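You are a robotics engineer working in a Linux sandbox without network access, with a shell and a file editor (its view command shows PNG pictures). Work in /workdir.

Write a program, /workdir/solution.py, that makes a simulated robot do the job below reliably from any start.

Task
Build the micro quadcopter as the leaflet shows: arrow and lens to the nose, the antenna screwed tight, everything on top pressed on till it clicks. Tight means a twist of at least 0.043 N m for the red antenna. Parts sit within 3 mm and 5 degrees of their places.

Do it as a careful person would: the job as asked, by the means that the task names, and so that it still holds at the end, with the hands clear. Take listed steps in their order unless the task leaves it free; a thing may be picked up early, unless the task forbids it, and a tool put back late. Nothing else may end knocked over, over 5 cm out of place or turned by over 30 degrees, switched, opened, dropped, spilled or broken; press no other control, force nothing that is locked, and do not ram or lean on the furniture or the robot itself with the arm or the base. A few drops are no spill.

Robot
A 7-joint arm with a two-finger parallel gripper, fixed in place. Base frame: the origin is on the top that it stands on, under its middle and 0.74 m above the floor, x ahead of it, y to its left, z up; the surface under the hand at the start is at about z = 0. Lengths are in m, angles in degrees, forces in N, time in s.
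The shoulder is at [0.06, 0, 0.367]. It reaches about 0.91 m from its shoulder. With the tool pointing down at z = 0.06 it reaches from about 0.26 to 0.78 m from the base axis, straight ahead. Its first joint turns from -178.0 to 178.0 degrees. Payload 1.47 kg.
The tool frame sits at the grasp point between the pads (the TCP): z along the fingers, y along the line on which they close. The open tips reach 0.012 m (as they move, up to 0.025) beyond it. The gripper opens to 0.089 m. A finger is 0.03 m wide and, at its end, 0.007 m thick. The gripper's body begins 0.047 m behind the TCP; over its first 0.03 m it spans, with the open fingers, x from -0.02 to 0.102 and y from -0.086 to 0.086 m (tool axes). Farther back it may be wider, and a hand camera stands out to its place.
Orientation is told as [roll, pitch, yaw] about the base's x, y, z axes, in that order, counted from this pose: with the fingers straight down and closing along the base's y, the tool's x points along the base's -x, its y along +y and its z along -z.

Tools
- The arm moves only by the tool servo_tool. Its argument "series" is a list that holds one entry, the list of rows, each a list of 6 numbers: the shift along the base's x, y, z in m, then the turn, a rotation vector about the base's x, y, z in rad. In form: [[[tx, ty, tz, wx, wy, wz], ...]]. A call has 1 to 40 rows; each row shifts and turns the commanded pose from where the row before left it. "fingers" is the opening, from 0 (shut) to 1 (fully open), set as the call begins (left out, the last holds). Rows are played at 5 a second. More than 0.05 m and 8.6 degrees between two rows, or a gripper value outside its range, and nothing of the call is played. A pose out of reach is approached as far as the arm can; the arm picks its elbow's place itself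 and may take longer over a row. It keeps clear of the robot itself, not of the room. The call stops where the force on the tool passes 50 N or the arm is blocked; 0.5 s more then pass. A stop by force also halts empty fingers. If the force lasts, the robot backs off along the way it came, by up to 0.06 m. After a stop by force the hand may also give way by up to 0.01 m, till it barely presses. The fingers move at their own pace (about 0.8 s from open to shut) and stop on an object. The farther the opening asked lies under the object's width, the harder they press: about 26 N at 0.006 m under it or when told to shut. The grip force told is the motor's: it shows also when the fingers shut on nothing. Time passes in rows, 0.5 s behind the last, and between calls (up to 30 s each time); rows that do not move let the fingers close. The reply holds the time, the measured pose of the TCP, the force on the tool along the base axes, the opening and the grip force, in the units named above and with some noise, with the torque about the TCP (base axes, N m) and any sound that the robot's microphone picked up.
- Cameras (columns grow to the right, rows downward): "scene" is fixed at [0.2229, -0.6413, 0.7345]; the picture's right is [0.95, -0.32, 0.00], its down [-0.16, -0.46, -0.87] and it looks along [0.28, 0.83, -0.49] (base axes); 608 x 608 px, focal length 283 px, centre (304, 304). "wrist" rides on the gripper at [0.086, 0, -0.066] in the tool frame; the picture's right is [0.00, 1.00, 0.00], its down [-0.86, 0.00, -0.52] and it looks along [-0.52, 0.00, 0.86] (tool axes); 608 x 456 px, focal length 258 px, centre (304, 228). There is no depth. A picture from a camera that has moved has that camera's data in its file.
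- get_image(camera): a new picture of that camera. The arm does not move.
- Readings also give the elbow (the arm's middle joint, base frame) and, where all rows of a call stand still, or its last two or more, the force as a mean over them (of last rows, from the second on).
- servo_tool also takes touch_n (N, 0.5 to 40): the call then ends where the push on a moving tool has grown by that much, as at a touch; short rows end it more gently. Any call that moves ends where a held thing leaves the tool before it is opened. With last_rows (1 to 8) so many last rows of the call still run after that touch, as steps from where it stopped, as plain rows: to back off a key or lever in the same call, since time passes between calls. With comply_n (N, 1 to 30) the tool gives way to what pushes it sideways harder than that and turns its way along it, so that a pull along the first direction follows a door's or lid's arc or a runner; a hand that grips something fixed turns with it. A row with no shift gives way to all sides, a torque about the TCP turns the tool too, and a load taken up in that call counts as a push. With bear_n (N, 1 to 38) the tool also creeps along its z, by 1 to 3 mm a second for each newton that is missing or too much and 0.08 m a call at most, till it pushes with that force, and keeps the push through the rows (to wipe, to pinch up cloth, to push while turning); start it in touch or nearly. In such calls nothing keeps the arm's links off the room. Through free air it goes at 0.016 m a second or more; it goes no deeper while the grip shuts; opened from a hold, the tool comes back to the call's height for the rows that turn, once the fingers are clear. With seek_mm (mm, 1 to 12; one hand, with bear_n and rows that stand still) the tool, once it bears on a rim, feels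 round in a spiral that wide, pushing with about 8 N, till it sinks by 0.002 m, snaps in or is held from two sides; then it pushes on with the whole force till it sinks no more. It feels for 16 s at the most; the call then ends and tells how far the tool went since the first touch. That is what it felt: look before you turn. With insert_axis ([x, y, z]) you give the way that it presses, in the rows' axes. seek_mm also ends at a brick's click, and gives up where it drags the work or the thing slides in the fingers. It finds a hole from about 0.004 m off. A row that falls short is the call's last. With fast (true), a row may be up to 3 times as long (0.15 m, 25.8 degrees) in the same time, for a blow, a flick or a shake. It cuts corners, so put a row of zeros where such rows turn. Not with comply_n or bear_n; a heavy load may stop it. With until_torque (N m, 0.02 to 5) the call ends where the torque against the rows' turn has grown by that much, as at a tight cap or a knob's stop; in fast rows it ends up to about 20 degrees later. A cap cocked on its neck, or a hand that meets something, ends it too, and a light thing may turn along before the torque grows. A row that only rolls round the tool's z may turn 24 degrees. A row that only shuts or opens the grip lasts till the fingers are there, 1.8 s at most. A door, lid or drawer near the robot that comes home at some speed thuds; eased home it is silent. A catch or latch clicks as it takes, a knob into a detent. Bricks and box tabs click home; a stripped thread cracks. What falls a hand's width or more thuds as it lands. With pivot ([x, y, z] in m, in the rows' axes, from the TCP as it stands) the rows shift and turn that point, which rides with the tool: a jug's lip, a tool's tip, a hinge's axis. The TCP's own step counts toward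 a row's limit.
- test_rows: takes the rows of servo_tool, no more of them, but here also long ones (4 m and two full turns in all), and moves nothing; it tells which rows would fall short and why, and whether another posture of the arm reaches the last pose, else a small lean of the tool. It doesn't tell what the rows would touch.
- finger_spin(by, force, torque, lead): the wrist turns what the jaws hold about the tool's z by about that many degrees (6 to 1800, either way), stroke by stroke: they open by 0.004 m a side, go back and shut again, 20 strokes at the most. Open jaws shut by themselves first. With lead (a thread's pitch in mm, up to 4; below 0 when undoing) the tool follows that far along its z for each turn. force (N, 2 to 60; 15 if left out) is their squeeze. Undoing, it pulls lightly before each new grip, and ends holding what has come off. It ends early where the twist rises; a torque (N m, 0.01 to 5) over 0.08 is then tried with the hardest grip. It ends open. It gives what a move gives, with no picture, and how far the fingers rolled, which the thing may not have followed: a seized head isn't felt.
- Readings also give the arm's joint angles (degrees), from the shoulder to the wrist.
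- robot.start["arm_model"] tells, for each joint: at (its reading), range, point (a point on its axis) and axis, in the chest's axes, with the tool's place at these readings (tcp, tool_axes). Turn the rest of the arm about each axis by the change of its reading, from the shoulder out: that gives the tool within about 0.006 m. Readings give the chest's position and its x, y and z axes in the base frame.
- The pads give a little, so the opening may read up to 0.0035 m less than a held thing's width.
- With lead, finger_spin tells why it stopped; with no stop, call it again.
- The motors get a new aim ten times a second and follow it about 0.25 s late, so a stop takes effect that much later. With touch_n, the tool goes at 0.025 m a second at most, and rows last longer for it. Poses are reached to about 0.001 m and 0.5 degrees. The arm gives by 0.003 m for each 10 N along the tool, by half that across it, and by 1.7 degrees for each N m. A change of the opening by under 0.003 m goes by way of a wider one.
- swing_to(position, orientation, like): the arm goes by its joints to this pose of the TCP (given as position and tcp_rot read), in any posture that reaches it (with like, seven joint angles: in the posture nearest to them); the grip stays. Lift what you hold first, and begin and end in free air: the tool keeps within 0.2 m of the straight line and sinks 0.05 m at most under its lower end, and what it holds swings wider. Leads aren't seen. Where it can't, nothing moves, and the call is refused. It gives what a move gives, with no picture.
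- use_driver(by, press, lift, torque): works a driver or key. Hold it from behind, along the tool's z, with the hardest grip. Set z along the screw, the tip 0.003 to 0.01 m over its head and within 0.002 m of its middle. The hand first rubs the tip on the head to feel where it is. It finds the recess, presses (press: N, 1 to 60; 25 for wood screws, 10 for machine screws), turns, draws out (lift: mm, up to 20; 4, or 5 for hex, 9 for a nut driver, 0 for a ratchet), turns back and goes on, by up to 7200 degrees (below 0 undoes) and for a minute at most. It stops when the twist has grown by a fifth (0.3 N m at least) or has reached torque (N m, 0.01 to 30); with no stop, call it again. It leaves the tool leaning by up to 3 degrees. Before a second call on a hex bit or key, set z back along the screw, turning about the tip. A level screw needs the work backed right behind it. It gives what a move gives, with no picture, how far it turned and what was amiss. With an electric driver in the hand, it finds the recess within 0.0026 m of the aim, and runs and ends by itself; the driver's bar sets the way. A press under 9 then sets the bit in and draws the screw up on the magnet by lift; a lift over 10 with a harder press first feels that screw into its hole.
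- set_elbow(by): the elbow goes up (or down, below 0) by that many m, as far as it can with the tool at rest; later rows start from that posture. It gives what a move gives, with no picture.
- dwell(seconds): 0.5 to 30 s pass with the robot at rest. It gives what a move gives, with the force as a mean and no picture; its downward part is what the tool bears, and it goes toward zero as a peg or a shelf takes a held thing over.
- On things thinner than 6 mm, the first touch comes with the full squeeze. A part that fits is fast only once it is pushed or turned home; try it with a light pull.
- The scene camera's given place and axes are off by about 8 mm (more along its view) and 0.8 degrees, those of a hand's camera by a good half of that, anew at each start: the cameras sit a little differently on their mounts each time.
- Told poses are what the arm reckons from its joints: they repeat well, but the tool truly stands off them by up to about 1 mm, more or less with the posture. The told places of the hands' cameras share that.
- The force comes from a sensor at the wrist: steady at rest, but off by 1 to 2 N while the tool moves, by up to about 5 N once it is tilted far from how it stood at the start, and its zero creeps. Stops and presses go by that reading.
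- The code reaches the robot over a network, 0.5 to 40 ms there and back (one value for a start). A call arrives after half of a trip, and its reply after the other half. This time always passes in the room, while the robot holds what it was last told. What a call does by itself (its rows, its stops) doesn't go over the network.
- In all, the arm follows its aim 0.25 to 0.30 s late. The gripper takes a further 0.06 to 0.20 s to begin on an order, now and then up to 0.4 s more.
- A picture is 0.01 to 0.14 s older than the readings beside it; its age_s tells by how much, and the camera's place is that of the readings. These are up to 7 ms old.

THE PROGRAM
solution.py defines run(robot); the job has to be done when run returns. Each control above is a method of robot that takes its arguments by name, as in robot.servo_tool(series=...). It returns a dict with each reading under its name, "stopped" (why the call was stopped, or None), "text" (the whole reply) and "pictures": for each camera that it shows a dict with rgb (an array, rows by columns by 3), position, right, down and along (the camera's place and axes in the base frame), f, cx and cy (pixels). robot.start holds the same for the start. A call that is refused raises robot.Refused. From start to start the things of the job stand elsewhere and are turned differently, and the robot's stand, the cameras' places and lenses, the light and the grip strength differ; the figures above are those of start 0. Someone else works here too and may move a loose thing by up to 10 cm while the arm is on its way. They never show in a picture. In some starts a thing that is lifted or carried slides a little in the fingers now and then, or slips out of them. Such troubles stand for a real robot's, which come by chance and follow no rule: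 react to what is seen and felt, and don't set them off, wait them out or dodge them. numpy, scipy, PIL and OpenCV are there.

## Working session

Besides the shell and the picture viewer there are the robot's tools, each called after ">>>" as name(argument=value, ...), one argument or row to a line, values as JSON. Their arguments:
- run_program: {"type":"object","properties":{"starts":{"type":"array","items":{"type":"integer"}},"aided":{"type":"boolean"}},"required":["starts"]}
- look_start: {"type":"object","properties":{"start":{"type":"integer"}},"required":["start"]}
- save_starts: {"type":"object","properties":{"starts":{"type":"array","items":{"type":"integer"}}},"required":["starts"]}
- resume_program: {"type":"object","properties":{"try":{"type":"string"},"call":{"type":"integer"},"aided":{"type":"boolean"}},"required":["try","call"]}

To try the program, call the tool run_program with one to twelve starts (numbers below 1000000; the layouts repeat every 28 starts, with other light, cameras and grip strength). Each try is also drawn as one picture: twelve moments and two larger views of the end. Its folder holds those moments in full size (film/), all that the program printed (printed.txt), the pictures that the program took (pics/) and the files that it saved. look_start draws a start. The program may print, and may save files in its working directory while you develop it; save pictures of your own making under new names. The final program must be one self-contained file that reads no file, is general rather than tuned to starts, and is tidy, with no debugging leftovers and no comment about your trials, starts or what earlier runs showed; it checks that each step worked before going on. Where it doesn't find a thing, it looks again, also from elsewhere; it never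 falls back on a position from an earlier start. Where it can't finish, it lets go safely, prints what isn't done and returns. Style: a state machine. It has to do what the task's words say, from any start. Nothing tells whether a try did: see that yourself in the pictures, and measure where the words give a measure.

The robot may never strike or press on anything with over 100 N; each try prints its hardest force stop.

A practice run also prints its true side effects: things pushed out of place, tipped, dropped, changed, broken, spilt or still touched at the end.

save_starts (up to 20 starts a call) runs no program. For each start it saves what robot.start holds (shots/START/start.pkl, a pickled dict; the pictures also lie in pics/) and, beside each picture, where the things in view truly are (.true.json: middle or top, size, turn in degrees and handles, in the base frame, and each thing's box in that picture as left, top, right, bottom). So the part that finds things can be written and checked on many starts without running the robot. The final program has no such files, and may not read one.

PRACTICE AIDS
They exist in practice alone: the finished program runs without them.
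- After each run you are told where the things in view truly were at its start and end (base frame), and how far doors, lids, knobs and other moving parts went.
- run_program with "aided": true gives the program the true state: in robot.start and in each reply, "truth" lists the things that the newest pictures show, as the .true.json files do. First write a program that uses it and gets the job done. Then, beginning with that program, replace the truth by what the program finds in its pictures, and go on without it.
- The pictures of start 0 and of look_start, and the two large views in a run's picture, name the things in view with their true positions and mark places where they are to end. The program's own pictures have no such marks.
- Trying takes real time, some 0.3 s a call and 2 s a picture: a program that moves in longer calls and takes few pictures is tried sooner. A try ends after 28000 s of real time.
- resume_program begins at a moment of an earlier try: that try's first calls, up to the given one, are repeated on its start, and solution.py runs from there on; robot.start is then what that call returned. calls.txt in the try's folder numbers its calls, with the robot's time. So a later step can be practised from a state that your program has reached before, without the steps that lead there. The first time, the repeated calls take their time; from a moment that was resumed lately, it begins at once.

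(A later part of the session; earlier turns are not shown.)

```bash
cd /workdir && cat src/e_arm.py src/f_parts.py
```

```text
# --------------------------------------------------------------------------------------------- arm

def tool_pose(reading):
    rotation = Rotation.from_euler('xyz', reading['tcp_rot'], degrees=True)
    return pose(rotation.as_matrix(), reading['position']) @ FINGERS_DOWN


def camera_pose(picture):
    rotation = Rotation.from_matrix(np.transpose([picture['right'], picture['down'], picture['along']]))
    return pose(rotation.as_matrix(), picture['position'])


class Kinematics:
    """The arm's geometry, for many postures at once."""
    EASY = np.array([[-165, 165], [-100, 105], [-60, 60], [31, 170], [-140, 140], [-82, 165], [-165, 165]])

    def __init__(self, start):
        model, chest = start['arm_model'], pose(np.transpose(start['chest axes']), start['chest position'])
        self.joints, self.tool = np.array(model['at']), tool_pose(start)
        self.points, self.axes = transform(chest, model['point']), unit(model['axis'] @ chest[:3, :3].T)

    def forward(self, joints):
        """The tool's pose, and a point on each joint's axis with that axis."""
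        moved, points, axes = pose(position=np.zeros((len(joints), 3))), [], []
        for point, axis, angles in zip(self.points, self.axes, (joints - self.joints).T):
            points.append(transform(moved, point[None])[:, 0])
            axes.append(moved[:, :3, :3] @ axis)
            moved = moved @ shift(point) @ turn(axis, angles) @ shift(-point)
        return moved @ self.tool, np.stack(points, 1), np.stack(axes, 1)

    def solve(self, tools):
        """Joint angles for each tool pose, with the elbow up, and whether the arm reaches it with ease."""
        wrists = origin(tools) - .2 * tools[:, :3, 2] - self.points[0]
        joints = np.tile([0., 10, 0, 100, 0, 70, 0], (len(tools), 1))
        joints[:, 0] = np.degrees(np.arctan2(wrists[:, 1], wrists[:, 0]))
        twist = inverse(self.forward(joints)[0]) @ tools
        joints[:, 6] = np.degrees(np.arctan2(twist[:, 1, 0] - twist[:, 0, 1], twist[:, 0, 0] + twist[:, 1, 1]))
        for _ in range(16):
            reached, points, axes = self.forward(joints)
            error = difference(reached, tools) * (1, 1, 1, .3, .3, .3)
            jacobian = np.concatenate([np.cross(axes, origin(reached)[:, None] - points), .3 * axes], -1)
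            damped = np.swapaxes(jacobian, 1, 2) @ jacobian + 1e-4 * np.eye(6)
            step = np.degrees(jacobian @ np.linalg.solve(damped, error[..., None]))[..., 0]
            joints += step / np.maximum(abs(step).max(1, keepdims=True) / 25, 1)
        joints[:, 6] = (joints[:, 6] + 180) % 360 - 180
        inside = ((joints > self.EASY[:, 0]) & (joints < self.EASY[:, 1])).all(1)
        return joints, inside & (norm(error, axis=1) < MM)


class Arm:
    """The robot's controls in terms of poses. Every move starts from the pose last measured."""

    def __init__(self, robot):
        self.robot, self.reading, self.kinematics = robot, robot.start, Kinematics(robot.start)
        self.mount = self.told_mount = inverse(self.tool) @ camera_pose(robot.start['pictures']['wrist'])
        self.gains = 1

    @property
    def tool(self):
        return tool_pose(self.reading)

    @property
    def opening(self):
        return float(np.clip(self.reading['grip_width'], 0, FULL_OPENING))

    @property
    def joints(self):
        return np.array(self.reading['joint angles'])

    def look(self):
        picture = self.robot.get_image(camera='wrist')['pictures']['wrist']
        tool = pose((camera_pose(picture) @ inverse(self.told_mount))[:3, :3], origin(self.tool))
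        return View(picture, tool, self.opening, self.mount, self.gains)

    def balance_white(self, frame):
        """Sets the gains that give the board around the frame its usual colour."""
        self.gains = 1
        view = self.look()
        points = transform(frame, grid(np.linspace(-.25, .25, 40), np.linspace(-.11, .11, 20), [-.008]))
        rgb = view.sample(view.project(points))[view.shows(points)] + 1
        self.gains = np.array([.85, 1, 1]) / np.median(rgb / rgb[:, 1:2], axis=0)

    @staticmethod
    def rows(poses, stride=.04):
        """The rows that lead through these poses."""
        steps = difference(poses[:-1], poses[1:])
        counts = np.maximum(norm(steps[:, :3], axis=1) / stride, np.degrees(norm(steps[:, 3:], axis=1)) / 8)
        counts = counts.astype(int) + 1
        return np.repeat(steps / counts[:, None], counts, axis=0)

    def objection(self, poses):
        """What the robot itself has against a way that begins at the tool and leads through these poses."""
        rows = difference(np.array([self.tool, *poses[:-1]]), np.array(poses))
        return self.robot.test_rows(series=[rows.tolist()]).get('would fall short')

    def play(self, rows, **options):
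        """Returns why the rows were stopped, or None."""
        for first in range(0, len(rows), 40):
            self.reading = self.robot.servo_tool(series=[rows[first:first + 40].tolist()], **options)
            if self.reading['stopped']:
                return self.reading['stopped']
        return None

    def follow(self, poses, stride=.04, **options):
        return self.play(self.rows(np.array([self.tool, *poses]), stride), **options)

    def set_opening(self, opening):
        self.play(np.zeros((1, 6)), fingers=float(np.clip(opening / FULL_OPENING, 0, 1)))

    def swing(self, tool):
        joints = self.kinematics.solve(tool[None])[0][0]
        angles = Rotation.from_matrix((tool @ FINGERS_DOWN)[:3, :3]).as_euler('xyz', degrees=True)
        self.reading = self.robot.swing_to(position=origin(tool).tolist(), orientation=angles.tolist(),
                                           like=joints.tolist())


# ------------------------------------------------------------------------------------------- parts

MATCH = .4


class Pinch:
    """The ways to close the fingers along an axis on one point of a part (mm), the tips up to depth past it."""

    def __init__(self, axes, point, width, depth, cost=0.):
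        self.width = width * MM
        side, sink = grid([0, -6, 6, -10, 10, -12.5, 12.5], np.unique([2, depth / 2 + 1, depth])).T
        pads = shift(np.c_[side * MM, 0 * side, sink * MM - fingertip(self.width)])
        aims = [shift(np.multiply(point, MM)) @ align(Y, axis) @ turn(Y, np.arange(0, 360, 10)) for axis in axes]
        self.tools = (np.concatenate(aims)[:, None] @ pads).reshape(-1, 4, 4)
        self.costs = np.resize(cost + .8 * (side / 12) ** 2 + .2 * (depth - sink), len(self.tools))


def level_axes(step):
    return turn(Z, np.arange(0, 360, step))[:, :3, 0]


@dataclass(eq=False)
class Kind:
    name: str
    shape: Shape
    colour: str     # the colour to look for
    spins: range    # turns about its own z to try in a search
    symmetry: int   # how many turns about its own z leave it the same
    lead: float     # how far above its seat it first meets the build
    balance: float  # the height of its centre of mass
    rests: list     # its own directions that may point up while it lies flat
    pinches: list

    @property
    def alike(self):
        return turn(Z, np.arange(self.symmetry) * 360 / self.symmetry)

    def in_doubt(self, fits):
        """Whether the best of the fits is weak, or has a close rival in another attitude."""
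        (best, top), rivals = fits[0], fits[1:]
        return top < MATCH + .1 or any(score > top - .06 and apart(best @ self.alike, rival)[1].min() > 25
                                       for rival, score in rivals)


@lru_cache
def leaflet_steps():
    """The leaflet's steps in order: what goes on, and its seat on the frame."""
    def propeller(colour, sense):
        return Kind(f'{colour} propeller', Shape(propeller_shape(colour, sense)), colour, range(0, 180, 30), 2,
                    .007, .0055, [Z],
                    [Pinch([Y, -Y], (0, 0, 7.5), 11.4, 4), Pinch(level_axes(30), (0, 0, 9.7), 11.4, 2, 2.5),
                     Pinch([X, -X], (0, 0, 3.6), 49.2, 4, 3)])

    controller = Kind('flight controller', Shape(controller_shape()), 'circuit', range(0, 90, 30), 1,
                      .0096, .0062, [Z, -Z], [Pinch(level_axes(90), (0, 0, 4), 32.6, 2.5),
                                               *[Pinch([X, -X], (0, y, 4), 32.6, 2.5, 1) for y in (-9, 9)],
                                               *[Pinch([Y, -Y], (x, 0, 4), 32.6, 2.5, 1) for x in (-9, 9)]])
    camera = Kind('camera', Shape(camera_shape()), 'blue', range(0, 90, 30), 1, .005, .0098, [Z, -Z, X, -X, -Y],
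                  [Pinch([X, -X], (0, 0, 12), 18.6, 5), Pinch([Y, -Y], (0, -5, 12.3), 26.5, 5, 1),
                   Pinch([Z, -Z], (0, 0, 9.6), 19.2, 5, 1)])
    cover = Kind('cover', Shape(cover_shape()), 'yellow', range(0, 180, 30), 2, .013, .015, [Z, -Z, X, -X],
                 [Pinch([X, -X], (0, 0, 15), 38.4, 8), Pinch([Y, -Y], (0, 0, 20.5), 62.8, 6, 1)])
    battery = Kind('battery', Shape(battery_shape()), 'purple', range(0, 180, 30), 2, .006, .0096, [Z, -Z, X, -X],
                   [Pinch([X, -X], (0, 0, 13), 16.6, 5), Pinch([Y, -Y], (0, 0, 11), 57.2, 5, .7),
                    Pinch([Z, -Z], (0, 0, 9.6), 19.2, 5, 1)])
    antenna = Kind('antenna', Shape(antenna_shape()), 'red', range(1), 24, .007, .04, [Z],
                   [Pinch(level_axes(15), (0, 0, 50), 17.4, 7)])
    duct = Kind('duct', Shape(duct_shape()), 'white', range(0, 120, 30), 3, .021, .0095, [Z, -Z],
                [Pinch(level_axes(15), (0, 0, 16), 58, 8)])
    orange, green = propeller('orange', 1), propeller('green', -1)
    steps = [(controller, (0, 0, 11)), (camera, (0, -46.5, 11)), (cover, (0, 0, 11)), (battery, (0, 0, 30.5)),
             (antenna, (0, 47, 16)), *[(duct, (x, y, 11)) for x, y in MOTORS],
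             *[(orange if x * y > 0 else green, (x, y, 25.3)) for x, y in MOTORS]]
    return [Step(kind, shift(np.multiply(seat, MM))) for kind, seat in steps]


@dataclass(eq=False)
class Step:
    kind: Kind
    seat: np.ndarray

    @property
    def seats(self):
        return self.seat @ self.kind.alike


@dataclass(eq=False)
class Item:
    """A part where it was last seen, with how well it matched and whether that was from near by."""
    kind: Kind
    pose: np.ndarray
    score: float = 1
    near: bool = True
    trouble: float = 0

    @property
    def centre(self):
        return origin(self.pose @ shift(self.kind.shape.middle))

    @property
    def cloud(self):
        return transform(self.pose, self.kind.shape.cloud)
```

```bash
cd /workdir && cat src/g_room.py
```

```text
# -------------------------------------------------------------------------------------------- room

BOARD_HALF, BOARD_TOP, NEST_TOP = np.array([.29, .14]), .018, .026
LEAFLET_HALF, LEAFLET_HEIGHT = np.array([.21, .0965]), .265
ROBOT_BOXES = [((-.3, -.139, .066), (.146, .222, .104)), ((-.3, -.12, 0), (.11, .18, .1)),
               ((-.03, -.09, 0), (.15, .09, .45))]


def find_board(views):
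    """The frame's rough pose, from the blue board that it stands on. Its tail is put away from the robot."""
    cell, cells = .006, np.arange(-150, 151)
    floor = grid(cells * cell, cells * cell, [BOARD_TOP]).reshape(len(cells), -1, 3)
    evidence = np.zeros(floor.shape[:2], np.float32)
    for view in views:
        rgb = cv2.GaussianBlur(view.rgb, (0, 0), 1)
        blueness = (rgb[..., 1:].mean(2) - rgb[..., 0]) / (rgb.mean(2) + 20)
        ahead = transform(inverse(view.camera), floor)[..., 2] > .05
        evidence += ahead * view.sample(view.project(floor), ramp(blueness, .04, .1) - ramp(-blueness, .12, .2) / 2)
    best, found = -np.inf, None
    for heading in turn(Z, np.arange(0, 180, 3)):
        local = abs(floor[90:-90, 90:-90] @ heading[:3, :3])[..., :2]
        beyond = (local - BOARD_HALF).max(-1)
        stencil = np.where(beyond < 0, 1. * (local.max(-1) > .06), -1. * (beyond < .03))
        response = cv2.filter2D(evidence, -1, stencil, borderType=cv2.BORDER_CONSTANT)
        if response.max() > best:
            best, found = response.max(), shift(floor.reshape(-1, 3)[response.argmax()]) @ heading
    facing = found[:3, 1] @ origin(found) > 0
    return found @ shift((NEST_TOP - BOARD_TOP) * Z) @ turn(Z, 0 if facing else 180)


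class Room:
    """The jig, the leaflet, the build as far as it has come, and the parts that lie about."""

    def __init__(self, frame):
        self.frame = self.jig = frame
        self.leaflet = frame @ shift((0, .27, -NEST_TOP))
        self.frame_shape = Shape(frame_shape())
        self.jig_shape = Shape(painted('black', *mirrored(box(59, 64, -62, 62, 0, 8)), cylinder(6, -8, 0, (-95, 120)),
                                       *mirrored(box(-64, 64, 57, 62, 0, 8), Y)))
        self.built, self.loose, self.dismissed = [], [], []

    def ground(self, points, widen=0.):
        """Distance from the table, the board and the floor of the nest."""
        local = transform(inverse(self.jig), points)
        board = box_distance(local, (*(-BOARD_HALF - widen), -1), (*(BOARD_HALF + widen), BOARD_TOP - NEST_TOP))
        return np.minimum(np.minimum(points[..., 2], board), box_distance(local, (-.066, -.064, -1), (.066, .064, 0)))

    def ground_height(self, points):
        local = abs(transform(inverse(self.jig), points))[..., :2]
        return np.select([(local < .064).all(-1), (local < BOARD_HALF).all(-1)], [NEST_TOP, BOARD_TOP], 0)

    def furniture(self, points):
        """Distance from the leaflet, the wall behind it and the robot's own stand."""
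        x, y, z = np.moveaxis(abs(transform(inverse(self.leaflet), points)), -1, 0)
        slope = .94 * (y - LEAFLET_HALF[1] * (1 - z / LEAFLET_HEIGHT))
        leaflet = np.maximum(np.maximum(x - LEAFLET_HALF[0], z - LEAFLET_HEIGHT), slope) - .006
        wall = .32 - transform(inverse(self.jig), points)[..., 1]
        return np.minimum.reduce([leaflet, wall, *[box_distance(points, *corners) for corners in ROBOT_BOXES]])

    def clearance(self, points):
        return np.minimum(self.ground(points, 1.5 * MM), self.furniture(points))

    def bodies(self, but=None):
        """The frame and the parts, seated or loose, as (shape, pose)."""
        return ([(self.frame_shape, self.frame)] + [(s.kind.shape, self.frame @ s.seat) for s in self.built]
                + [(item.kind.shape, item.pose) for item in self.loose if item is not but])

    def obstacles(self, but=None):
        """Points on everything small. A row: place, and the gap to keep from it."""
        gaps = [MM] * (2 + len(self.built)) + [2 * MM if i.near else 6 * MM for i in self.loose if i is not but]
        return np.vstack([np.c_[transform(at, shape.cloud), np.full(len(shape.cloud), gap)]
                          for (shape, at), gap in zip([(self.jig_shape, self.jig)] + self.bodies(but), gaps)])

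    def in_sight(self, eye, point):
        return self.furniture(np.linspace(eye, point, 30)[:-1]).min() > -.004

    def find_frame(self, view):
        """Fits the frame near where it is thought to be, either way round; returns how well it matched."""
        offsets = np.linspace(-.024, .024, 5)
        poses = (self.frame @ shift(grid(offsets, offsets, [0]))[:, None] @ turn(Z, [0, 180])).reshape(-1, 4, 4)
        poses = refine(self.frame_shape, [Sight(view)], poses, (8, 6, 4, 3, 2), FLAT)
        poses = distinct(poses, agreement(self.frame_shape, [Sight(view)], poses), 4)
        self.frame, score = max((polish(self.frame_shape, [Sight(view)], p, FLAT) for p in poses), key=lambda f: f[1])
        self.jig = self.frame
        return score

    def find_leaflet(self, views):
        """Fits the leaflet's face by the paper along its foot and its sides."""
        def border(inset):
            x, up = LEAFLET_HALF[0] - inset, np.linspace(.05, .6, 20)
            face = np.vstack([grid(np.linspace(-x, x, 60), [inset / LEAFLET_HEIGHT]), grid([-x, x], up)])
            return np.c_[face[:, 0], LEAFLET_HALF[1] * (face[:, 1] - 1), LEAFLET_HEIGHT * face[:, 1]]

        papers = [likeness(view.rgb, COLOURS.index('white')) for view in views]
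        self.leaflet = self.jig @ shift((0, .27, -NEST_TOP))
        for size, inset in ((.012, .01), (.003, .005)):
            trials = size * grid(np.arange(-12, 13), np.arange(-4, 5), [0])
            poses = (self.leaflet @ shift(trials)[:, None] @ turn(Z, np.arange(-4, 5) * size * 200)).reshape(-1, 4, 4)
            score = 0
            for view, paper in zip(views, papers):
                inner, outer = (view.project(transform(poses, border(side * inset))) for side in (1, -1))
                shown = view.sample(inner, view.free) * view.sample(outer, view.free)
                score += (shown * (view.sample(inner, paper) - view.sample(outer, paper))).sum(1)
            self.leaflet = poses[score.argmax()]

    def spots(self, kind, views):
        """Places where a picture shows a patch of the kind's colour and size, the likeliest first."""
        place, _, solid = kind.shape.surface
        patch = place[kind.shape.colours[solid] == COLOURS.index(kind.colour)]
        size = np.clip(.75 * np.sqrt(patch[:, :2].var(0).sum()), .006, .016) / .002
        plane = grid(np.arange(-.52, .52, .002), np.arange(-.4, .26, .002), [0]).reshape(520, -1, 3)
        floor = transform(self.jig, plane)
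        floor[..., 2] = self.ground_height(floor)
        found = []
        for height in {.01, max(.01, patch[:, 2].mean().round(2))}:
            points = floor + height * Z
            for view in views:
                pixels = view.project(points)
                colour = likeness(view.sample(pixels), COLOURS.index(kind.colour)) ** 2 * view.sample(pixels, view.free)
                _, labels, boxes, _ = cv2.connectedComponentsWithStats(np.uint8(colour > .3))
                broad = (boxes[:, 2:4].max(1) * .002 > 2.6 * kind.shape.radius + .01)[labels] & (labels > 0)
                colour *= np.where(cv2.dilate(np.uint8(broad), np.ones((7, 7))), .15, 1)
                blob = cv2.GaussianBlur(colour, (0, 0), size) - cv2.GaussianBlur(colour, (0, 0), 2.5 * size)
                blob *= np.where(abs(plane).max(-1) < .075, .3, 1)
                blob *= ramp(view.camera[2, 3] / norm(points - origin(view.camera), axis=-1), .45, .7)
                peaks = (blob >= cv2.dilate(blob, np.ones((11, 11)))) & (blob > .015)
                found += [(strength, point) for strength, point in zip(blob[peaks], points[peaks])
                          if self.in_sight(origin(view.camera), point)]
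        return [point for _, point in sorted(found, key=lambda spot: -spot[0])]

    def implausible(self, shape, poses):
        """A penalty for poses that sink into the ground or float above it; on the build a part may lie higher."""
        gap = self.ground(transform(poses, shape.cloud[::3])).min(-1)
        on_build = norm(origin(poses) - origin(self.frame), axis=-1) < .1
        return .15 * ramp(np.where(on_build, -gap, abs(gap)), .001, .005)

    def laid_flat(self, kind, rough):
        """The pose in which the part would lie flat on the ground, if rough is near one."""
        ups = np.array(kind.rests) @ rough[:3, :3].T
        up, centre = ups[ups[:, 2].argmax()], origin(rough @ shift(kind.shape.middle))
        flat = shift(centre) @ align(up, Z) @ shift(-centre) @ rough
        points = transform(flat, kind.shape.corners)
        gap = (points[:, 2] - self.ground_height(points)).min()
        return shift(-gap * Z) @ flat if angle_between(up, Z) < 13 and abs(gap) < .006 else None

    def settle(self, kind, sights, fit):
        """Lays a fitted part flat unless that matches the pictures clearly worse."""
        flat = self.laid_flat(kind, fit[0])
        if flat is not None:
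            flat, score = polish(kind.shape, sights, flat, FLAT)
            if score > fit[1] - .04:
                return flat, score
        return fit

    def sights(self, views, point, but=None):
        """The views that show this point, the nearest first."""
        hiding = [(shape, at) for shape, at in self.bodies(but) if norm(origin(at) - point) < .12]
        views = [v for v in views if v.shows(point[None])[0] and self.in_sight(origin(v.camera), point)]
        return [Sight(v, hiding=hiding) for v in sorted(views, key=lambda v: norm(origin(v.camera) - point))]

    def identify(self, kind, sights, point):
        """How a part of this kind may lie near point: (pose, score) pairs, the best first."""
        if not sights:
            return [(shift(point), 0)]
        fits = search(kind.shape, kind.colour, kind.spins, sights, point, partial(self.implausible, kind.shape))
        fits = [self.settle(kind, sights, fit) if fit[1] > max(fits[0][1] - .15, .2) else fit for fit in fits]
        fits.sort(key=lambda fit: -fit[1])
        penalty = .35 * blending(kind.shape, kind.colour, sights, fits[0][0])
        return [(fitted, score - penalty) for fitted, score in fits]

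    def discover(self, kind, count, views):
        """Adds parts of this kind that the views show to the loose ones, until count are known."""
        apart_by = max(kind.shape.radius * .9, .02)
        known = [item.centre for item in self.loose if item.kind is kind]
        missing, found = count - len(known), []
        known += [origin(self.frame @ step.seat @ shift(kind.shape.middle)) for step in self.built if step.kind is kind]
        tried = known + [item.centre for item in self.dismissed if item.kind is kind]
        limit = len(tried) + 3 * count + 5
        for point in self.spots(kind, views) if missing > 0 else []:
            sights = self.sights(views, point)[:2]
            if not sights or any(norm((point - other)[:2]) < apart_by for other in tried):
                continue
            item = Item(kind, *self.identify(kind, sights, point)[0], near=False)
            tried.append(point)
            if item.score > MATCH - .1 and all(norm(item.centre - other) > apart_by / 2 for other in known):
                found.append(item)
                known.append(item.centre)
                tried.append(item.centre)
            if sum(item.score > MATCH + .1 for item in found) >= missing or len(tried) > limit + len(found):
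                break
        self.loose += sorted(found, key=lambda item: -item.score)[:max(missing, 0)]

    def dismiss(self, item):
        self.loose.remove(item)
        self.dismissed.append(item)

    def refresh(self, views, target):
        """Measures the parts around target anew. Drops those that are gone, and returns their kinds."""
        gone = set()
        for item in [i for i in self.loose if i is not target and norm(i.centre - target.centre) < .12]:
            sights = self.sights(views, item.centre, item)
            if len(sights) < 2:
                continue
            fit = self.settle(item.kind, sights, polish(item.kind.shape, sights, item.pose, reaches=(4, 2.5, 1.5)))
            if fit[1] < MATCH + .15:
                fit = self.identify(item.kind, sights, item.centre)[0]
            if fit[1] > MATCH - .1:
                (item.pose, item.score), item.near = fit, True
            else:
                self.loose.remove(item)
                gone.add(item.kind)
        return gone

    def confirm(self, item, view, earlier):
        """Whether a last picture shows the part where it was measured. If so, it adds to the measurement."""
        shape, hiding = item.kind.shape, self.bodies(but=item)[1:]
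        if view.shows(item.cloud).mean() < .3:
            return True
        fitted, score = polish(shape, [Sight(view, hiding=hiding)], item.pose, (.001, .001, .0005, .01, .01, .03))
        if score < MATCH - .1 or apart(fitted @ shift(shape.middle), item.pose @ shift(shape.middle))[0] > .003:
            return False
        sights = [Sight(v, hiding=hiding) for v in (view, *earlier)]
        item.pose = self.settle(item.kind, sights, polish(shape, sights, item.pose))[0]
        return True

    def on_seat(self, item, views, clicked):
        """Whether the pictures show the part at its pose, which is its seat. A click makes up for a poor sight."""
        sights = [Sight(view, hiding=self.bodies(but=item)) for view in views]
        fitted, score = polish(item.kind.shape, sights, item.pose, (.0005, .0005, .003, .02, .02, .05), (4, 3, 2, 1.5))
        off, turned = apart(fitted, item.pose)
        return score > MATCH - .15 * clicked and off < (.003 if clicked else .002) and turned < 5 + 3 * clicked
```

```bash
cd /workdir && cat src/h_planner.py
```

```text
# ----------------------------------------------------------------------------------------- planner

SHOULDER = np.array([.06, 0, .367])
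MOST_LEAN, MOST_SLANT, STANDOFF, RELEASE = 67, 42, .04, .007


class Setback(Exception):
    """Something went wrong that a fresh try may put right."""


def azimuth(points):
    return np.degrees(np.arctan2(points[..., 1], points[..., 0] - SHOULDER[0]))


def lean(tools):
    return angle_between(tools[..., :3, 2], -Z)


def yaw(tools):
    twist = tools @ FINGERS_DOWN
    return np.degrees(np.arctan2(twist[..., 1, 0] - twist[..., 0, 1], twist[..., 0, 0] + twist[..., 1, 1]))


def heading(tools):
    """How far the camera's side of the hand is turned from pointing away from the robot."""
    return (yaw(tools) - azimuth(origin(tools))) % 360 - 180


def strain(tools):
    return .6 * (lean(tools) / 40) ** 2 + .4 * (heading(tools) / 110) ** 2


def blend(a, b, shares):
    """Poses between two tool poses that never turn the wrist through its stop."""
    ends = np.array([a, b])
    yaws = heading(ends) + 180 + azimuth(origin(ends))
    leans = Rotation.from_matrix((ends @ FINGERS_DOWN @ turn(Z, -yaws))[:, :3, :3]).as_rotvec()
    weights = np.c_[1 - shares, shares]
    return pose(Rotation.from_rotvec(weights @ leans).as_matrix()) @ turn(Z, weights @ yaws) @ FINGERS_DOWN


def ways_down(kind, grips, width):
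    """For each grip, the cost of the best way to put the part down, and the tool's direction that is then up.

    Where the hand keeps a part from lying flat, it is let go on an edge from which it falls the right way.
    """
    corners = kind.shape.corners[ConvexHull(kind.shape.corners).vertices]
    costs, ups = np.full(len(grips), np.inf), np.zeros((len(grips), 3))
    for rest in kind.rests:
        flat = rest @ grips[:, :3, :3]
        k = np.nonzero(abs(flat[:, 1]) < .25)[0]
        for sense in (1, -1):
            tips = np.arange(0, 75, 5)
            up = flat[k] @ turn(Y, sense * tips)[:, :3, :3]
            own_up = np.einsum('nij,tnj->tni', grips[k, :3, :3], up)
            lowest = (own_up @ corners.T).min(-1)
            rising = np.diff(kind.balance * own_up[..., 2] - lowest, axis=0, append=-np.inf) > 0
            falls_right = np.logical_and.accumulate(rising) | (tips == 0)[:, None]
            room = (up @ hand(width)[0].corners.T).min(-1) + (own_up * origin(grips[k])).sum(-1) - lowest
            tilt = angle_between(-up, Z)
            cost = angle_between(rest, Z) / 20 + tips[:, None] / 20 + (tilt / 50) ** 2 + 4 * ramp(-room, -.001, .015)
            cost[~falls_right | (tilt > MOST_LEAN) | (room < (0 if kind.name == 'antenna' else -.015))] = np.inf
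            best = cost.argmin(0), np.arange(len(k))
            better = cost[best] < costs[k]
            costs[k[better]], ups[k[better]] = cost[best][better], up[best][better]
    return costs, ups


@dataclass
class Grip:
    tool: np.ndarray   # in the part's frame
    width: float
    opening: float
    way: np.ndarray    # from the grip to where the hand waits
    direct: bool       # whether the part can go to its seat in this grip


class Planner:
    """Chooses poses and ways for the hand in the room as it is now, apart from the part being handled."""

    def __init__(self, arm, room, handled=None):
        self.arm, self.room, self.handled = arm, room, handled
        self.obstacles = room.obstacles(but=handled)
        self.tree = KDTree(self.obstacles[:, :3])

    def reachable(self, tools):
        joints, easy = self.arm.kinematics.solve(tools)
        _, points, axes = self.arm.kinematics.forward(joints)
        elbow, wrist, flange = points[:, 3], points[:, 5], points[:, 6]
        balls = np.stack([wrist + .03 * axes[:, 5], wrist - .03 * axes[:, 5], flange, flange - .07 * axes[:, 6],
                          .75 * wrist + .25 * elbow, (wrist + elbow) / 2], 1)
        gaps = np.minimum(self.room.clearance(balls), self.tree.query(balls, distance_upper_bound=.06)[0])
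        return easy & (gaps.min(1) > .054)

    @staticmethod
    def misses(shape, at, obstacles, margin):
        local = transform(inverse(at), obstacles[:, :3])
        near = ((local > shape.corners.min(0) - .015) & (local < shape.corners.max(0) + .015)).all(1)
        return not near.any() or (shape.distance(local[near]) - obstacles[near, 3]).min() > margin

    def clear(self, tool, opening, margin=0.):
        shape, points = hand(opening)
        return (self.room.clearance(transform(tool, points)).min() > margin + .7 * MM
                and self.misses(shape, tool, self.obstacles, margin))

    def way_out(self, tool, opening, part):
        """A short straight way by which the open hand can come to a part or leave it, or None."""
        closing, own = tool[:3, 1], np.c_[part.cloud, np.full(len(part.cloud), MM)]
        for direction in (unit(Z - closing[2] * closing), -tool[:3, 2]):
            poses = shift(np.outer([0, .2, .5, 1], STANDOFF * direction)) @ tool
            if all(self.clear(p, opening) and self.misses(hand(opening)[0], p, own, 0) for p in poses):
                return STANDOFF * direction
        return None

    def seat_for(self, step, grip, width, margin=0.):
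        """Of the seats that are alike, one that the hand can take the part to, and the way out; or None."""
        if lean(grip) > (MOST_SLANT + 5 if step.kind.name != 'antenna' else 4):
            return None
        seats = self.room.frame @ step.seats
        for seat in seats[np.argsort(strain(seats @ grip))[:3]]:
            tools = shift(np.outer([0, .008, .018, .03], Z)) @ seat @ grip
            if all(self.clear(tool, width, margin) for tool in tools):
                way = self.way_out(shift(-margin * Z) @ tools[0], width + RELEASE, Item(step.kind, seat))
                if way is not None and self.reachable(tools[:1])[0]:
                    return inverse(self.room.frame) @ seat, way
        return None

    def grips(self, extra_cost, failed):
        """Yields the grips that the hand can take on the handled part, the cheapest first."""
        item, options = self.handled, []
        for pinch in item.kind.pinches:
            tools = item.pose @ pinch.tools
            k = np.nonzero(lean(tools) < MOST_LEAN)[0]
            k = k[self.room.clearance(transform(tools[k], hand(pinch.width)[0].corners)).min(1) > .7 * MM]
            costs = pinch.costs[k] + strain(tools[k]) + extra_cost(pinch.tools[k], pinch.width)
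            for other in failed if len(k) else []:
                costs += 1.5 * ramp(-apart(other, tools[k])[1], -45, -5)
            options += [(cost, pinch.tools[i], pinch.width) for cost, i in zip(costs, k) if cost < np.inf]
        options.sort(key=lambda option: option[0])
        for first in range(0, len(options), 200):
            batch = options[first:first + 200]
            tools = item.pose @ np.array([grip for _, grip, _ in batch])
            for k in np.nonzero(self.reachable(tools))[0]:
                _, grip, width = batch[k]
                for gap in (.016, .011, .007) if self.clear(tools[k], width) else ():
                    way = self.way_out(tools[k], width + gap, item)
                    if way is not None:
                        yield Grip(grip, width, width + gap, way, False)
                        break

    def grip_for(self, step, failed):
        """A grip that takes the handled part to the step's seat, else one to put it down better; or None."""
        def slant_cost(grips, _):
            slant = lean(grips)
            return np.where(slant < (MOST_SLANT if step.kind.name != 'antenna' else 1), (slant / 30) ** 2, np.inf)

        for grip in islice(self.grips(slant_cost, failed), 150) if step else ():
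            if self.seat_for(step, grip.tool, grip.width):
                return replace(grip, direct=True)
        return next(self.grips(lambda grips, width: ways_down(self.handled.kind, grips, width)[0], failed), None)

    def free_spots(self):
        """Open places on the board or in front of it, at an easy reach, the best first."""
        local = np.vstack([grid(np.arange(-.24, .25, .02), np.arange(-.1, .07, .02), [0]),
                           grid(np.arange(-.3, .31, .02), [-.185], [0])])
        spots = transform(self.room.jig, local[abs(local[:, :2]).max(1) > .11])
        spots[:, 2] = self.room.ground_height(spots)
        space = np.minimum(self.tree.query(spots)[0], self.room.furniture(spots + .07 * Z) - .03)
        reach = norm((spots - SHOULDER)[:, :2], axis=1)
        merit = np.minimum(space, .085) - .15 * np.maximum(abs(reach - .5) - .06, 0) - .015 * (spots[:, 2] == 0)
        return spots[np.argsort(-merit)][space[np.argsort(-merit)] > .04]

    def rest_for(self, grip, width):
        """The tool's pose for putting the handled part down in the open, and the way out."""
        kind = self.handled.kind
        (cost,), (up,) = ways_down(kind, grip[None], width)
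        attitude = align(up, Z) if cost < np.inf else pose(self.arm.tool[:3, :3])
        part = attitude @ inverse(grip)
        lowest = min(transform(part, kind.shape.corners)[:, 2].min(),
                     transform(attitude, hand(width)[0].corners)[:, 2].min() - MM)
        centred = shift([*-origin(part @ shift(kind.shape.middle))[:2], -lowest]) @ attitude
        for spot in self.free_spots()[:40]:
            tools = shift(spot) @ turn(Z, np.arange(0, 360, 20)) @ centred
            tools = tools[self.reachable(tools)]
            for tool in tools[np.argsort(strain(tools))]:
                way = self.way_out(tool, width + 2 * RELEASE, Item(kind, tool @ inverse(grip)))
                if way is not None:
                    return tool, way
        raise Setback(f'no room to put the {kind.name} down')

    def viewpoints(self, target, distance, earlier):
        """Yields tool poses that put target in the middle of the picture, unlike the earlier views."""
        mount = self.arm.mount
        outward = np.cross(unit((target - SHOULDER) * (1, 1, 0)), Z)
        attitudes = turn(outward, [0, 20, 35, -20])[:, None] @ turn(Z, np.arange(0, 360, 15)) @ FINGERS_DOWN
        tools = shift(target) @ attitudes.reshape(-1, 4, 4) @ shift(-origin(mount @ shift(distance * Z)))
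        eyes = origin(tools @ mount)
        costs = strain(tools) + 2 * ramp(angle_between(eyes - target, Z), 35, 60)
        costs += .002 * abs(heading(tools) - heading(self.arm.tool))
        for view in earlier:
            costs += 2 * ramp(-angle_between(eyes - target, origin(view.camera) - target), -55, -10)
        marks = target + .012 * directions(8) * (1, 1, .3)
        for shape, at in self.room.bodies(but=self.handled)[1:] if self.handled else []:
            if norm(origin(at) - target) < .1:
                costs += [3 * (shape.cast(eye, transform(inverse(at), marks) - eye)[1] < 1).mean()
                          for eye in transform(inverse(at), eyes)]
        order = np.argsort(costs)
        for k in order[self.reachable(tools[order])]:
            if self.room.in_sight(eyes[k], target) and self.clear(tools[k], FULL_OPENING, .008):
                yield tools[k]

    def route(self, goal, opening, hold=None):
        """A low way from the tool to goal that clears everything, also with a part held at hold; or None."""
        start = self.arm.tool
        for lift, inward in ((0, 0), (.025, 0), (.05, 0), (.08, 0), (.05, .4), (.12, 0), (.12, .5), (.2, .5), (.3, .8)):
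            height = max(start[2, 3], goal[2, 3], min(max(start[2, 3], goal[2, 3]) + lift, .36))
            a, b, middle = (np.r_[origin(p)[:2], height] for p in (start, goal, self.room.frame))
            a, b = (p + .06 * inward * unit(middle - p) for p in (a, b))
            via = (a + b) / 2 * (1 - inward) + middle * inward
            turning = abs(heading(goal) - heading(start)) + abs(azimuth(b) - azimuth(a)) + lean(goal) + lean(start)
            shares = np.linspace(0, 1, 3 + 2 * int(max((norm(via - a) + norm(b - via)) / .036, turning / 8)))
            across = shift(np.transpose([np.interp(shares, (0, .5, 1), axis) for axis in zip(a, via, b)]))
            across = across @ blend(start, goal, shares)
            up, down = (shift(np.linspace(0 * Z, q - origin(p), 3 + int(norm(q - origin(p)) / .015))[1:]) @ p
                        for p, q in ((start, a), (goal, b)))
            checks = [(p, .005) for p in across] + [(p, -MM) for p in (*up, *down)]
            if all(self.clear(p, opening, gap) and self.clears_part(p, hold, gap) for p, gap in checks):
                way = [across[0], *across[::2], across[-1], goal]
                if self.reachable(across[2::2]).all() and not self.arm.objection(way[::-(len(way) // 30 + 1)][::-1]):
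                    return way
        return None

    def clears_part(self, tool, hold, margin):
        if hold is None:
            return True
        shape, at = self.handled.kind.shape, tool @ hold
        return (self.room.clearance(transform(at, shape.corners)).min() > margin
                and self.misses(shape, at, self.obstacles, margin))
```

```bash
cd /workdir && cat src/i_builder.py
```

```text
# ----------------------------------------------------------------------------------- state machine

NEAR, WIDE = .175, .33
TWIST, THREAD_MM = .058, .7
MOST_TRIES = 14
NUDGES = MM * np.array([(0, 0, 0), (0, 0, 0), (1, 0, 0), (-1, 0, 0), (0, 1, 0), (0, -1, 0), (2, 0, 0), (-2, 0, 0)])


class State(Enum):
    FIND_FRAME = auto()
    SURVEY = auto()
    CHOOSE = auto()
    INSPECT = auto()
    GRIP = auto()
    SEAT = auto()
    SCREW = auto()
    CHECK = auto()
    SET_DOWN = auto()
    FIND_FALLEN = auto()
    FINISH = auto()


class Slip(Setback):
    """The held part has left the fingers."""


class Builder:
    """Each state is the method of the same name, which returns the state to go to."""

    def __init__(self, robot):
        self.robot, self.arm, self.steps = robot, Arm(robot), leaflet_steps()
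        self.room = self.item = self.plan = None
        self.hold = None      # the held part's pose in the tool's frame
        self.views = []       # the latest pictures of the part in hand
        self.failed = []      # the tool poses of grips that didn't work
        self.tries = self.surveys = 0
        self.clicked = False

    def run(self):
        state = State.FIND_FRAME
        while state is not State.FINISH and self.tries <= MOST_TRIES:
            try:
                state = getattr(self, state.name.lower())()
            except (Setback, self.robot.Refused) as trouble:
                print(f'{state.name}: {trouble}')
                state = self.recover(trouble)
        self.finish()

    def recover(self, trouble):
        self.tries += 1
        if self.room is None:
            return State.FIND_FRAME
        if isinstance(trouble, Slip):
            return State.FIND_FALLEN
        return State.CHOOSE if self.hold is None else State.SET_DOWN

    @property
    def remaining(self):
        return self.steps[len(self.room.built) if self.room else 0:]

    @property
    def step(self):
        return self.remaining[0]

    def needed(self, kind):
        return sum(step.kind is kind for step in self.remaining)

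    def planner(self):
        return Planner(self.arm, self.room, self.item)

    # moves

    def move(self, poses, stride=.04, **options):
        """Follows the poses and returns why that was stopped, if it was. Notices a part that slips out."""
        stopped = self.arm.follow(poses, stride, **options)
        self.clicked |= 'snap' in str(self.arm.reading.get('heard'))
        if self.hold is not None and ('left the tool' in str(stopped) or self.arm.opening < self.plan.width - .006):
            self.item.pose, self.hold = self.arm.tool @ self.hold, None
            raise Slip(f'the {self.item.kind.name} slipped out of the fingers')
        return stopped

    def travel(self, goals, opening=None):
        """Goes to the first of the goals to which there is a clear way."""
        handled = self.item if self.hold is not None else None
        planner = Planner(self.arm, self.room, handled)
        options = {} if opening is None else {'fingers': opening / FULL_OPENING}
        for goal in islice(goals, 6):
            way = planner.route(goal, max(opening or 0, self.arm.opening), self.hold)
            if way:
                if self.move(way, **options):
                    self.move([shift(.03 * Z) @ self.arm.tool], .01, touch_n=10)
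                    raise Setback('the arm was stopped on its way')
                return
        self.move([shift(.02 * Z) @ self.arm.tool], .01, touch_n=5)
        raise Setback('no clear way')

    def arrive(self, goal, stride, touch):
        """Goes straight to goal, feeling its way; returns how far short of it the tool came to rest."""
        for _ in range(2):
            if self.move([goal], stride, touch_n=touch) or apart(self.arm.tool, goal)[0] < .3 * MM:
                break
        return apart(self.arm.tool, goal)[0]

    def let_go(self, opening, way):
        self.item.pose, self.hold = self.arm.tool @ self.hold, None
        self.arm.set_opening(opening)
        self.move([shift(way) @ self.arm.tool], .01)

    # looking

    def look_at(self, target, distance, earlier=()):
        self.travel(self.planner().viewpoints(target, distance, earlier), FULL_OPENING)
        return self.arm.look()

    def look_around(self, target, distance, count):
        views = []
        for _ in range(count):
            views.append(self.look_at(target, distance, views))
        return views

    def look_over(self):
        """Pictures of the whole work place, taken from other places each time."""
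        self.item, views = None, []
        shifts = [(0, -.07, .05), (.07, .05, -.11), (-.06, -.14, 0)]
        along, *across = shifts[self.surveys % len(shifts)]
        self.surveys += 1
        for k, x in enumerate(np.linspace(-.28, .28, 5) + along):
            target = origin(self.room.jig @ shift((x, across[k % 2], -.01)))
            with suppress(Setback):
                views.append(self.look_at(target, WIDE, views[-1:] if self.surveys > 1 else ()))
        return views

    def discover(self, views):
        for kind in dict.fromkeys(step.kind for step in self.remaining):
            self.room.discover(kind, self.needed(kind), views)

    def measure_hold(self, view):
        """Fits the held part in the picture; returns how far it has moved in the fingers, and turned."""
        shape, sights = self.item.kind.shape, [Sight(view, in_hand=True)]
        hold, score = polish(shape, sights, self.hold, (.0006, .0006, .0006, .02, .1, .1), (4, 3, 2, 1.5))
        if score < MATCH + .1 or apart(self.hold, hold)[0] > .002:
            slides = shift(grid([-.006, 0, .006], [0], [-.006, 0, .006, .012]))[:, None] @ turn(Y, [-25, 0, 25])
            poses = refine(shape, sights, slides.reshape(-1, 4, 4) @ self.hold, (12, 8, 5, 3), IN_HAND)
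            poses = distinct(poses, agreement(shape, sights, poses), 3, 5)
            other, better = max((polish(shape, sights, p, IN_HAND) for p in poses), key=lambda fit: fit[1])
            if better > score + .03:
                hold, score = other, better
        if score < MATCH - .1:
            raise Setback(f'the {self.item.kind.name} is not in the fingers as it should be')
        change, self.hold = apart(self.hold, hold), hold
        return change

    def measure_frame(self, view):
        room = self.room
        hiding = room.bodies()[1:len(room.built) + 1] + [(self.item.kind.shape, view.tool @ self.hold)]
        frame, score = polish(room.frame_shape, [Sight(view, hiding=hiding)], room.frame,
                              (.001, .001, .0002, .0003, .0003, .01), (4, 2.5, 1.5, 1.5))
        if score > MATCH - .15:
            room.frame = shift((NEST_TOP - frame[2, 3]) * Z) @ frame

    # states

    def find_frame(self):
        pictures = self.robot.start['pictures']
        if self.tries:
            side = turn(Z, [45, -45, 0, 90, -90][self.tries % 5])
            self.arm.swing(side @ shift((.5, 0, .42)) @ turn(Z, 180) @ FINGERS_DOWN)
            pictures = {name: self.robot.get_image(camera=name)['pictures'][name] for name in pictures}
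        room = Room(find_board([View(p, camera_pose(p), 0, np.eye(4)) for p in pictures.values()]))
        centre = origin(room.frame)
        self.arm.set_opening(FULL_OPENING)
        self.arm.swing(shift([*centre[:2], .34]) @ turn(Z, azimuth(centre) + 180) @ FINGERS_DOWN)
        self.arm.balance_white(room.frame)
        top = self.arm.look()
        if room.find_frame(top) < MATCH - .1:
            raise Setback('the frame is not in the picture')
        self.room = room
        try:
            wide = [top] + self.look_over()
            room.find_leaflet(wide)
            near = self.look_around(origin(room.frame) + .01 * Z, NEAR + .01, 3)
            sights = [Sight(view) for view in near + wide if view.shows(origin(room.frame)[None])[0]]
            room.frame, self.arm.mount = calibrate(room.frame_shape, sights, room.frame)
            if agreement(room.frame_shape, sights, room.frame[None], exact=True)[0] < MATCH - .05:
                raise Setback('the pictures of the frame disagree')
        except Setback:
            self.room, self.arm.mount = None, self.arm.told_mount
            raise
        for view in wide:
            view.mount = self.arm.mount
        room.jig, self.tries = room.frame, 0
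        room.find_leaflet(wide)
        self.discover(wide + near[:1])
        return State.CHOOSE

    def survey(self):
        self.tries += 2
        if self.surveys % 3 == 0:
            self.room.dismissed.clear()
        self.discover(self.look_over())
        return State.CHOOSE

    def choose(self):
        if not self.remaining:
            return State.FINISH
        items = [item for item in self.room.loose if item.kind is self.step.kind]
        self.item = max(items, key=lambda item: item.score - item.trouble, default=None)
        return State.INSPECT if items else State.SURVEY

    def inspect(self):
        room, item = self.room, self.item
        self.views = self.look_around(item.centre, NEAR, 2)
        fits = room.identify(item.kind, room.sights(self.views, item.centre, item), item.centre)
        if fits[0][1] > MATCH / 2 and item.kind.in_doubt(fits):
            self.views.append(self.look_at(item.centre, NEAR, self.views))
            fits = room.identify(item.kind, room.sights(self.views, item.centre, item), item.centre)
        found = fits[0][1] > MATCH
        if found:
            (item.pose, item.score), item.near = fits[0], True
        else:
            room.dismiss(item)
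        for kind in room.refresh(self.views, item) | (set() if found else {item.kind}):
            room.discover(kind, self.needed(kind), self.views)
        if not found:
            raise Setback(f'the {item.kind.name} is not where it was seen')
        return State.GRIP

    def grip(self):
        room, item = self.room, self.item
        self.plan = plan = self.planner().grip_for(self.step if item.kind is self.step.kind else None, self.failed)
        if plan is None:
            return self.make_room()
        self.failed.append(item.pose @ plan.tool)
        item.trouble += .2
        self.arm.set_opening(plan.opening)
        self.travel([shift(plan.way) @ item.pose @ plan.tool])
        if not room.confirm(item, self.arm.look(), self.views):
            self.failed.pop()
            raise Setback(f'the {item.kind.name} has been moved')
        tool = item.pose @ plan.tool
        if self.arm.objection([tool]):
            raise Setback(f'the arm does not reach the {item.kind.name}')
        short = self.arrive(tool, .005, 4)
        if short < .003:
            self.arm.set_opening(0)
        if short >= .003 or abs(self.arm.opening - plan.width) > .0035:
            self.arm.set_opening(plan.opening)
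            self.move([shift(plan.way) @ tool], .01)
            raise Setback(f'the fingers missed the {item.kind.name}')
        self.failed.pop()
        hold = inverse(self.arm.tool) @ item.pose
        self.hold = shift(-origin(hold @ plan.tool)[1] * Y) @ hold
        self.move([shift(plan.way) @ tool], .01)
        self.measure_hold(self.arm.look())
        return State.SEAT if plan.direct else State.SET_DOWN

    def make_room(self):
        """Turns to the loose part that lies nearest to one that can't be gripped."""
        blocked = self.item
        blocked.trouble += .2
        others = [item for item in self.room.loose if item is not blocked]
        self.item = min(others, key=lambda item: norm(item.centre - blocked.centre), default=None)
        if self.item is None or norm(self.item.centre - blocked.centre) > .09 or blocked.kind is not self.step.kind:
            raise Setback(f'there is no grip on the {blocked.kind.name}')
        self.tries += 1
        return State.INSPECT

    def seat(self):
        kind, width = self.step.kind, self.plan.width
        choice = self.planner().seat_for(self.step, inverse(self.hold), width, -1.5 * MM)
        if choice is None:
            raise Setback(f'the {kind.name} cannot go to its seat as it is held')
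        seat, way = choice

        def above(height):
            return shift(height * Z) @ self.room.frame @ seat @ inverse(self.hold)

        def height():
            return (self.arm.tool @ self.hold)[2, 3] - (self.room.frame @ seat)[2, 3]

        self.travel([above(kind.lead + .012)])
        for nudge in NUDGES:
            view = self.arm.look()
            moved, turned = self.measure_hold(view)
            if moved > .003 or turned > 6:
                self.tries += 1
                return State.SEAT
            self.measure_frame(view)
            nudge = shift(self.arm.tool[:3, :3] @ nudge * (1, 1, 0))
            self.clicked = False
            self.arrive(nudge @ above(kind.lead + .002), .004, 3)
            if kind.name == 'antenna':
                self.move([nudge @ above(-.001)], .001, touch_n=3)
                if height() < kind.lead - 1.5 * MM:
                    return State.SCREW
            else:
                self.move([nudge @ above(-.008)], .0015, touch_n=10)
                if not self.clicked and height() < .004:
                    self.move([shift(-.012 * Z) @ self.arm.tool], .001, touch_n=22)
                if self.clicked or height() < .0015:
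                    self.let_go(width + RELEASE, way)
                    return State.CHECK
            self.move([shift((kind.lead + .012 - height()) * Z) @ self.arm.tool], .006)
        raise Setback(f'the {kind.name} does not go onto its seat')

    def screw(self):
        stud = origin(self.room.frame @ self.step.seat)
        grip_height = self.arm.tool[2, 3]
        self.hold = None
        tight = 0
        for degrees in (180, 720, 720, 360, 360, 360, 360):
            self.arm.reading = self.robot.finger_spin(by=degrees, torque=TWIST, lead=THREAD_MM, force=15)
            tight = tight + 1 if 'twist' in str(self.arm.reading['stopped']) else 0
            if tight == 2:
                break
            self.move([shift([*stud[:2], grip_height]) @ turn(Z, yaw(self.arm.tool)) @ FINGERS_DOWN], .002, touch_n=3)
        self.move([shift(STANDOFF * Z) @ self.arm.tool], .01)
        self.item.pose, self.clicked = self.room.frame @ self.step.seat, tight == 2
        return State.CHECK

    def check(self):
        room, item, step = self.room, self.item, self.step
        item.pose = room.frame @ min(step.seats, key=lambda seat: apart(room.frame @ seat, item.pose)[1])
        seated = room.on_seat(item, [self.arm.look()], self.clicked)
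        if not seated:
            self.views = self.look_around(item.centre, NEAR, 2)
            seated = room.on_seat(item, self.views, self.clicked)
        if not seated or (step.kind.name == 'antenna' and not self.clicked):
            raise Setback(f'the {step.kind.name} is not fast on its seat')
        room.loose.remove(item)
        room.built.append(step)
        self.item, self.failed, self.tries = None, [], 0
        return State.CHOOSE

    def set_down(self):
        self.tries += 1
        for _ in range(3):
            tool, way = self.planner().rest_for(inverse(self.hold), self.plan.width)
            self.travel([shift(.025 * Z) @ tool])
            moved = turned = 0
            with suppress(Setback):
                moved, turned = self.measure_hold(self.arm.look())
            if moved < 1.5 * MM and turned < 1.5:
                break
        if self.arrive(shift(.003 * Z) @ tool, .004, 3) < .001:
            self.move([shift(-.001 * Z) @ tool], .001, touch_n=2)
        self.let_go(self.plan.width + 2 * RELEASE, way)
        self.item.near, self.failed = False, []
        return State.INSPECT if self.item.kind is self.step.kind else State.CHOOSE

    def find_fallen(self):
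        below = self.item.centre
        below[2] = self.room.ground_height(below) + .01
        self.room.loose.remove(self.item)
        self.item, self.failed = None, []
        self.move([shift(.03 * Z) @ self.arm.tool], .01, touch_n=5)
        self.discover(self.look_around(below, (NEAR + WIDE) / 2, 2))
        return State.CHOOSE

    def finish(self):
        if self.hold is not None:
            with suppress(Setback, self.robot.Refused):
                self.set_down()
        if self.hold is not None:
            with suppress(Setback):
                self.move([shift(-self.arm.tool[2, 3] * Z) @ self.arm.tool], .003, touch_n=3)
                self.let_go(self.plan.width + RELEASE, STANDOFF * Z)
        if self.room:
            with suppress(Setback, self.robot.Refused):
                self.item = None
                self.travel(self.planner().viewpoints(origin(self.room.frame), WIDE, ()))
        names = ', '.join(step.kind.name for step in self.remaining)
        print(f'Not done: {names}.' if names else 'The quadcopter is built.')


def run(robot):
    Builder(robot).run()
```

```bash
cd /workdir && cat dev/off.py && cat dev/data.py && ls runs | tail -5 && ls runs/010_start0 | head -20 && ls runs/010_start0/pics | head -5 && cat runs/010_start0/calls.txt | head -8 | cut -c1-250
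```

```text
import sys,time; sys.path.insert(0,'/workdir/dev')
from prog import *; from data import *; from mont import montage
np.set_printoptions(precision=2,suppress=True,linewidth=160)
def tool_of(r): return pose(Rotation.from_euler('xyz',r['tcp_rot'],degrees=True).as_matrix(),r['position'])@FINGERS_DOWN
def cam_of(p): return pose(Rotation.from_matrix(np.array([p['right'],p['down'],p['along']]).T).as_matrix(),p['position'])
def told_mount(start): return inverse(tool_of(start))@cam_of(start['pictures']['wrist'])
def mkview(r,p,told,mount,gains=1):
    return View(p,pose(cam_of(p)[:3,:3]@told[:3,:3].T,r['position']),r['grip_width'],mount,gains)
def overlay(sight,shape,T,out=300,size=None,gamma=.75):
    v=sight.view; o,_,local=sight.features(shape,T[None],True); uv=v.pixels(transform(local,o[...,:3]))[0]
    c=(uv.min(0)+uv.max(0))/2; w=size or max((uv.max(0)-uv.min(0)).max()*1.3,50); s=out/w
    A=np.array([[s,0,out/2-s*(c[0]-.5)],[0,s,out/2-s*(c[1]-.5)]])
    im=cv2.warpAffine(v.rgb,A,(out,out),flags=cv2.INTER_CUBIC); im=(255*np.clip(im/255.,0,1)**gamma).astype(np.uint8)
    for p in (uv-c)*s+out/2: cv2.circle(im,(int(round(p[0])),int(round(p[1]))),1,(255,0,255),-1)
    return im[::-1,::-1].copy()
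def text(im,s): cv2.putText(im,s,(3,14),0,.45,(255,255,255)); return im
import pickle,glob,numpy as np
RUNS=sorted(glob.glob('/workdir/runs/00[89]_start*/log.pkl'))
def load(f):
    L=pickle.load(open(f,'rb')); start=L[0][1]; things=L[-1][1]
    shots=[(t,r,im['pictures']['wrist']) for t,r,im in L[1:-1]]
    parts={}
    for t,r,p in shots:
        if isinstance(t,tuple): parts.setdefault((t[0],tuple(t[1])),[]).append((r,p))
    tr={(x['name'],tuple(x['centre'])):x for x in things}
    return start,shots,[(tr[k],v) for k,v in parts.items()],things
009_start2
009_start25
009_start27
009_start4
010_start0
calls.txt
film
film.png
pics
printed.txt
solution.py
000_scene.json
000_scene.png
000_wrist.json
000_wrist.png
1 3.1 s swing_to
2 3.2 s test_rows
3 4.8 s servo_tool
4 4.8 s test_rows
5 4.8 s test_rows
6 4.8 s test_rows
7 4.8 s test_rows
8 4.8 s test_rows
```

```bash
cd /workdir && df -h . | tail -1; du -sh runs; ls runs/009_start2/pics | head -12; ls runs/009_start2/pics | wc -l; grep -c get_image runs/009_start2/calls.txt; cat runs/009_start2/pics/$(ls runs/009_start2/pics | grep json | sed -n 3p); cat dev/mont.py; head -20 runs/009_start2/calls.txt
```

```text
/dev/vda        252G  2.1G   80G   3% /
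595M	runs
000_scene.json
000_scene.png
000_wrist.json
000_wrist.png
002_wrist.json
002_wrist.png
005_wrist.json
005_wrist.png
007_wrist.json
007_wrist.png
011_wrist.json
011_wrist.png
68
32
{"position": [0.3758, 0.3581, 0.3661], "right": [0.7546, -0.6561, -0.0026], "down": [-0.561, -0.6473, 0.5161], "along": [-0.3404, -0.388, -0.8565], "f": 257.6, "cx": 304.0, "cy": 228.0, "age_s": 0.043}import numpy as np, cv2
from PIL import Image
def montage(ims,cols,path='/workdir/tmp/m.png'):
    ims=list(ims)
    h=max(i.shape[0] for i in ims); w=max(i.shape[1] for i in ims)
    ims=[np.pad(i,((0,h-i.shape[0]),(0,w-i.shape[1]),(0,0))) for i in ims]
    while len(ims)%cols: ims.append(ims[0]*0)
    Image.fromarray(np.vstack([np.hstack(ims[r:r+cols]) for r in range(0,len(ims),cols)]).astype(np.uint8)).save(path)
def proj(pic,X):
    d=np.asarray(X)-pic['position']; z=d@pic['along']
    return np.stack([pic['cx']+pic['f']*(d@pic['right'])/z,pic['cy']+pic['f']*(d@pic['down'])/z],-1)
def crop(im,uv,w,out=450,flip=False,gamma=1):
    s=out/w; M=np.array([[s,0,out/2-s*uv[0]],[0,s,out/2-s*uv[1]]])
    r=cv2.warpAffine(np.ascontiguousarray(im),M,(out,out),flags=cv2.INTER_CUBIC)
    if gamma!=1: r=(255*(r/255.)**gamma).astype(np.uint8)
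    return r[::-1,::-1] if flip else r
def ortho(pic,c,size,out=900,yaw=0,gamma=0.6,step=0.01):
    g=(np.arange(out)-out/2)*size/out; X,Y=np.meshgrid(g,-g); a=np.radians(yaw)
    P=np.stack([c[0]+X*np.cos(a)-Y*np.sin(a),c[1]+X*np.sin(a)+Y*np.cos(a),X*0+c[2]],-1)
    uv=(proj(pic,P)-0.5).astype(np.float32)
    im=cv2.remap(np.ascontiguousarray(pic['rgb']),uv[...,0],uv[...,1],cv2.INTER_CUBIC)
    im=(255*(im/255.)**gamma).astype(np.uint8)
    n=int(size/2/step)
    for i in range(-n,n+1):
        for j in range(-n,n+1):
            cv2.drawMarker(im,(int(out/2+i*step/size*out),int(out/2+j*step/size*out)),(0,255,255) if i and j else (255,0,255),cv2.MARKER_CROSS,7)
    return im
1 3.7 s swing_to
2 3.7 s get_image
3 5.2 s servo_tool
4 5.3 s get_image
5 7.8 s servo_tool
6 7.8 s get_image
7 9.5 s servo_tool
8 11.6 s servo_tool
9 11.6 s get_image
10 14.4 s servo_tool
11 14.4 s get_image
12 16.9 s servo_tool
13 17.0 s get_image
14 18.1 s servo_tool
15 18.2 s get_image
16 20.3 s servo_tool
17 20.3 s get_image
18 22.3 s servo_tool
19 22.3 s get_image
20 25.3 s servo_tool
```

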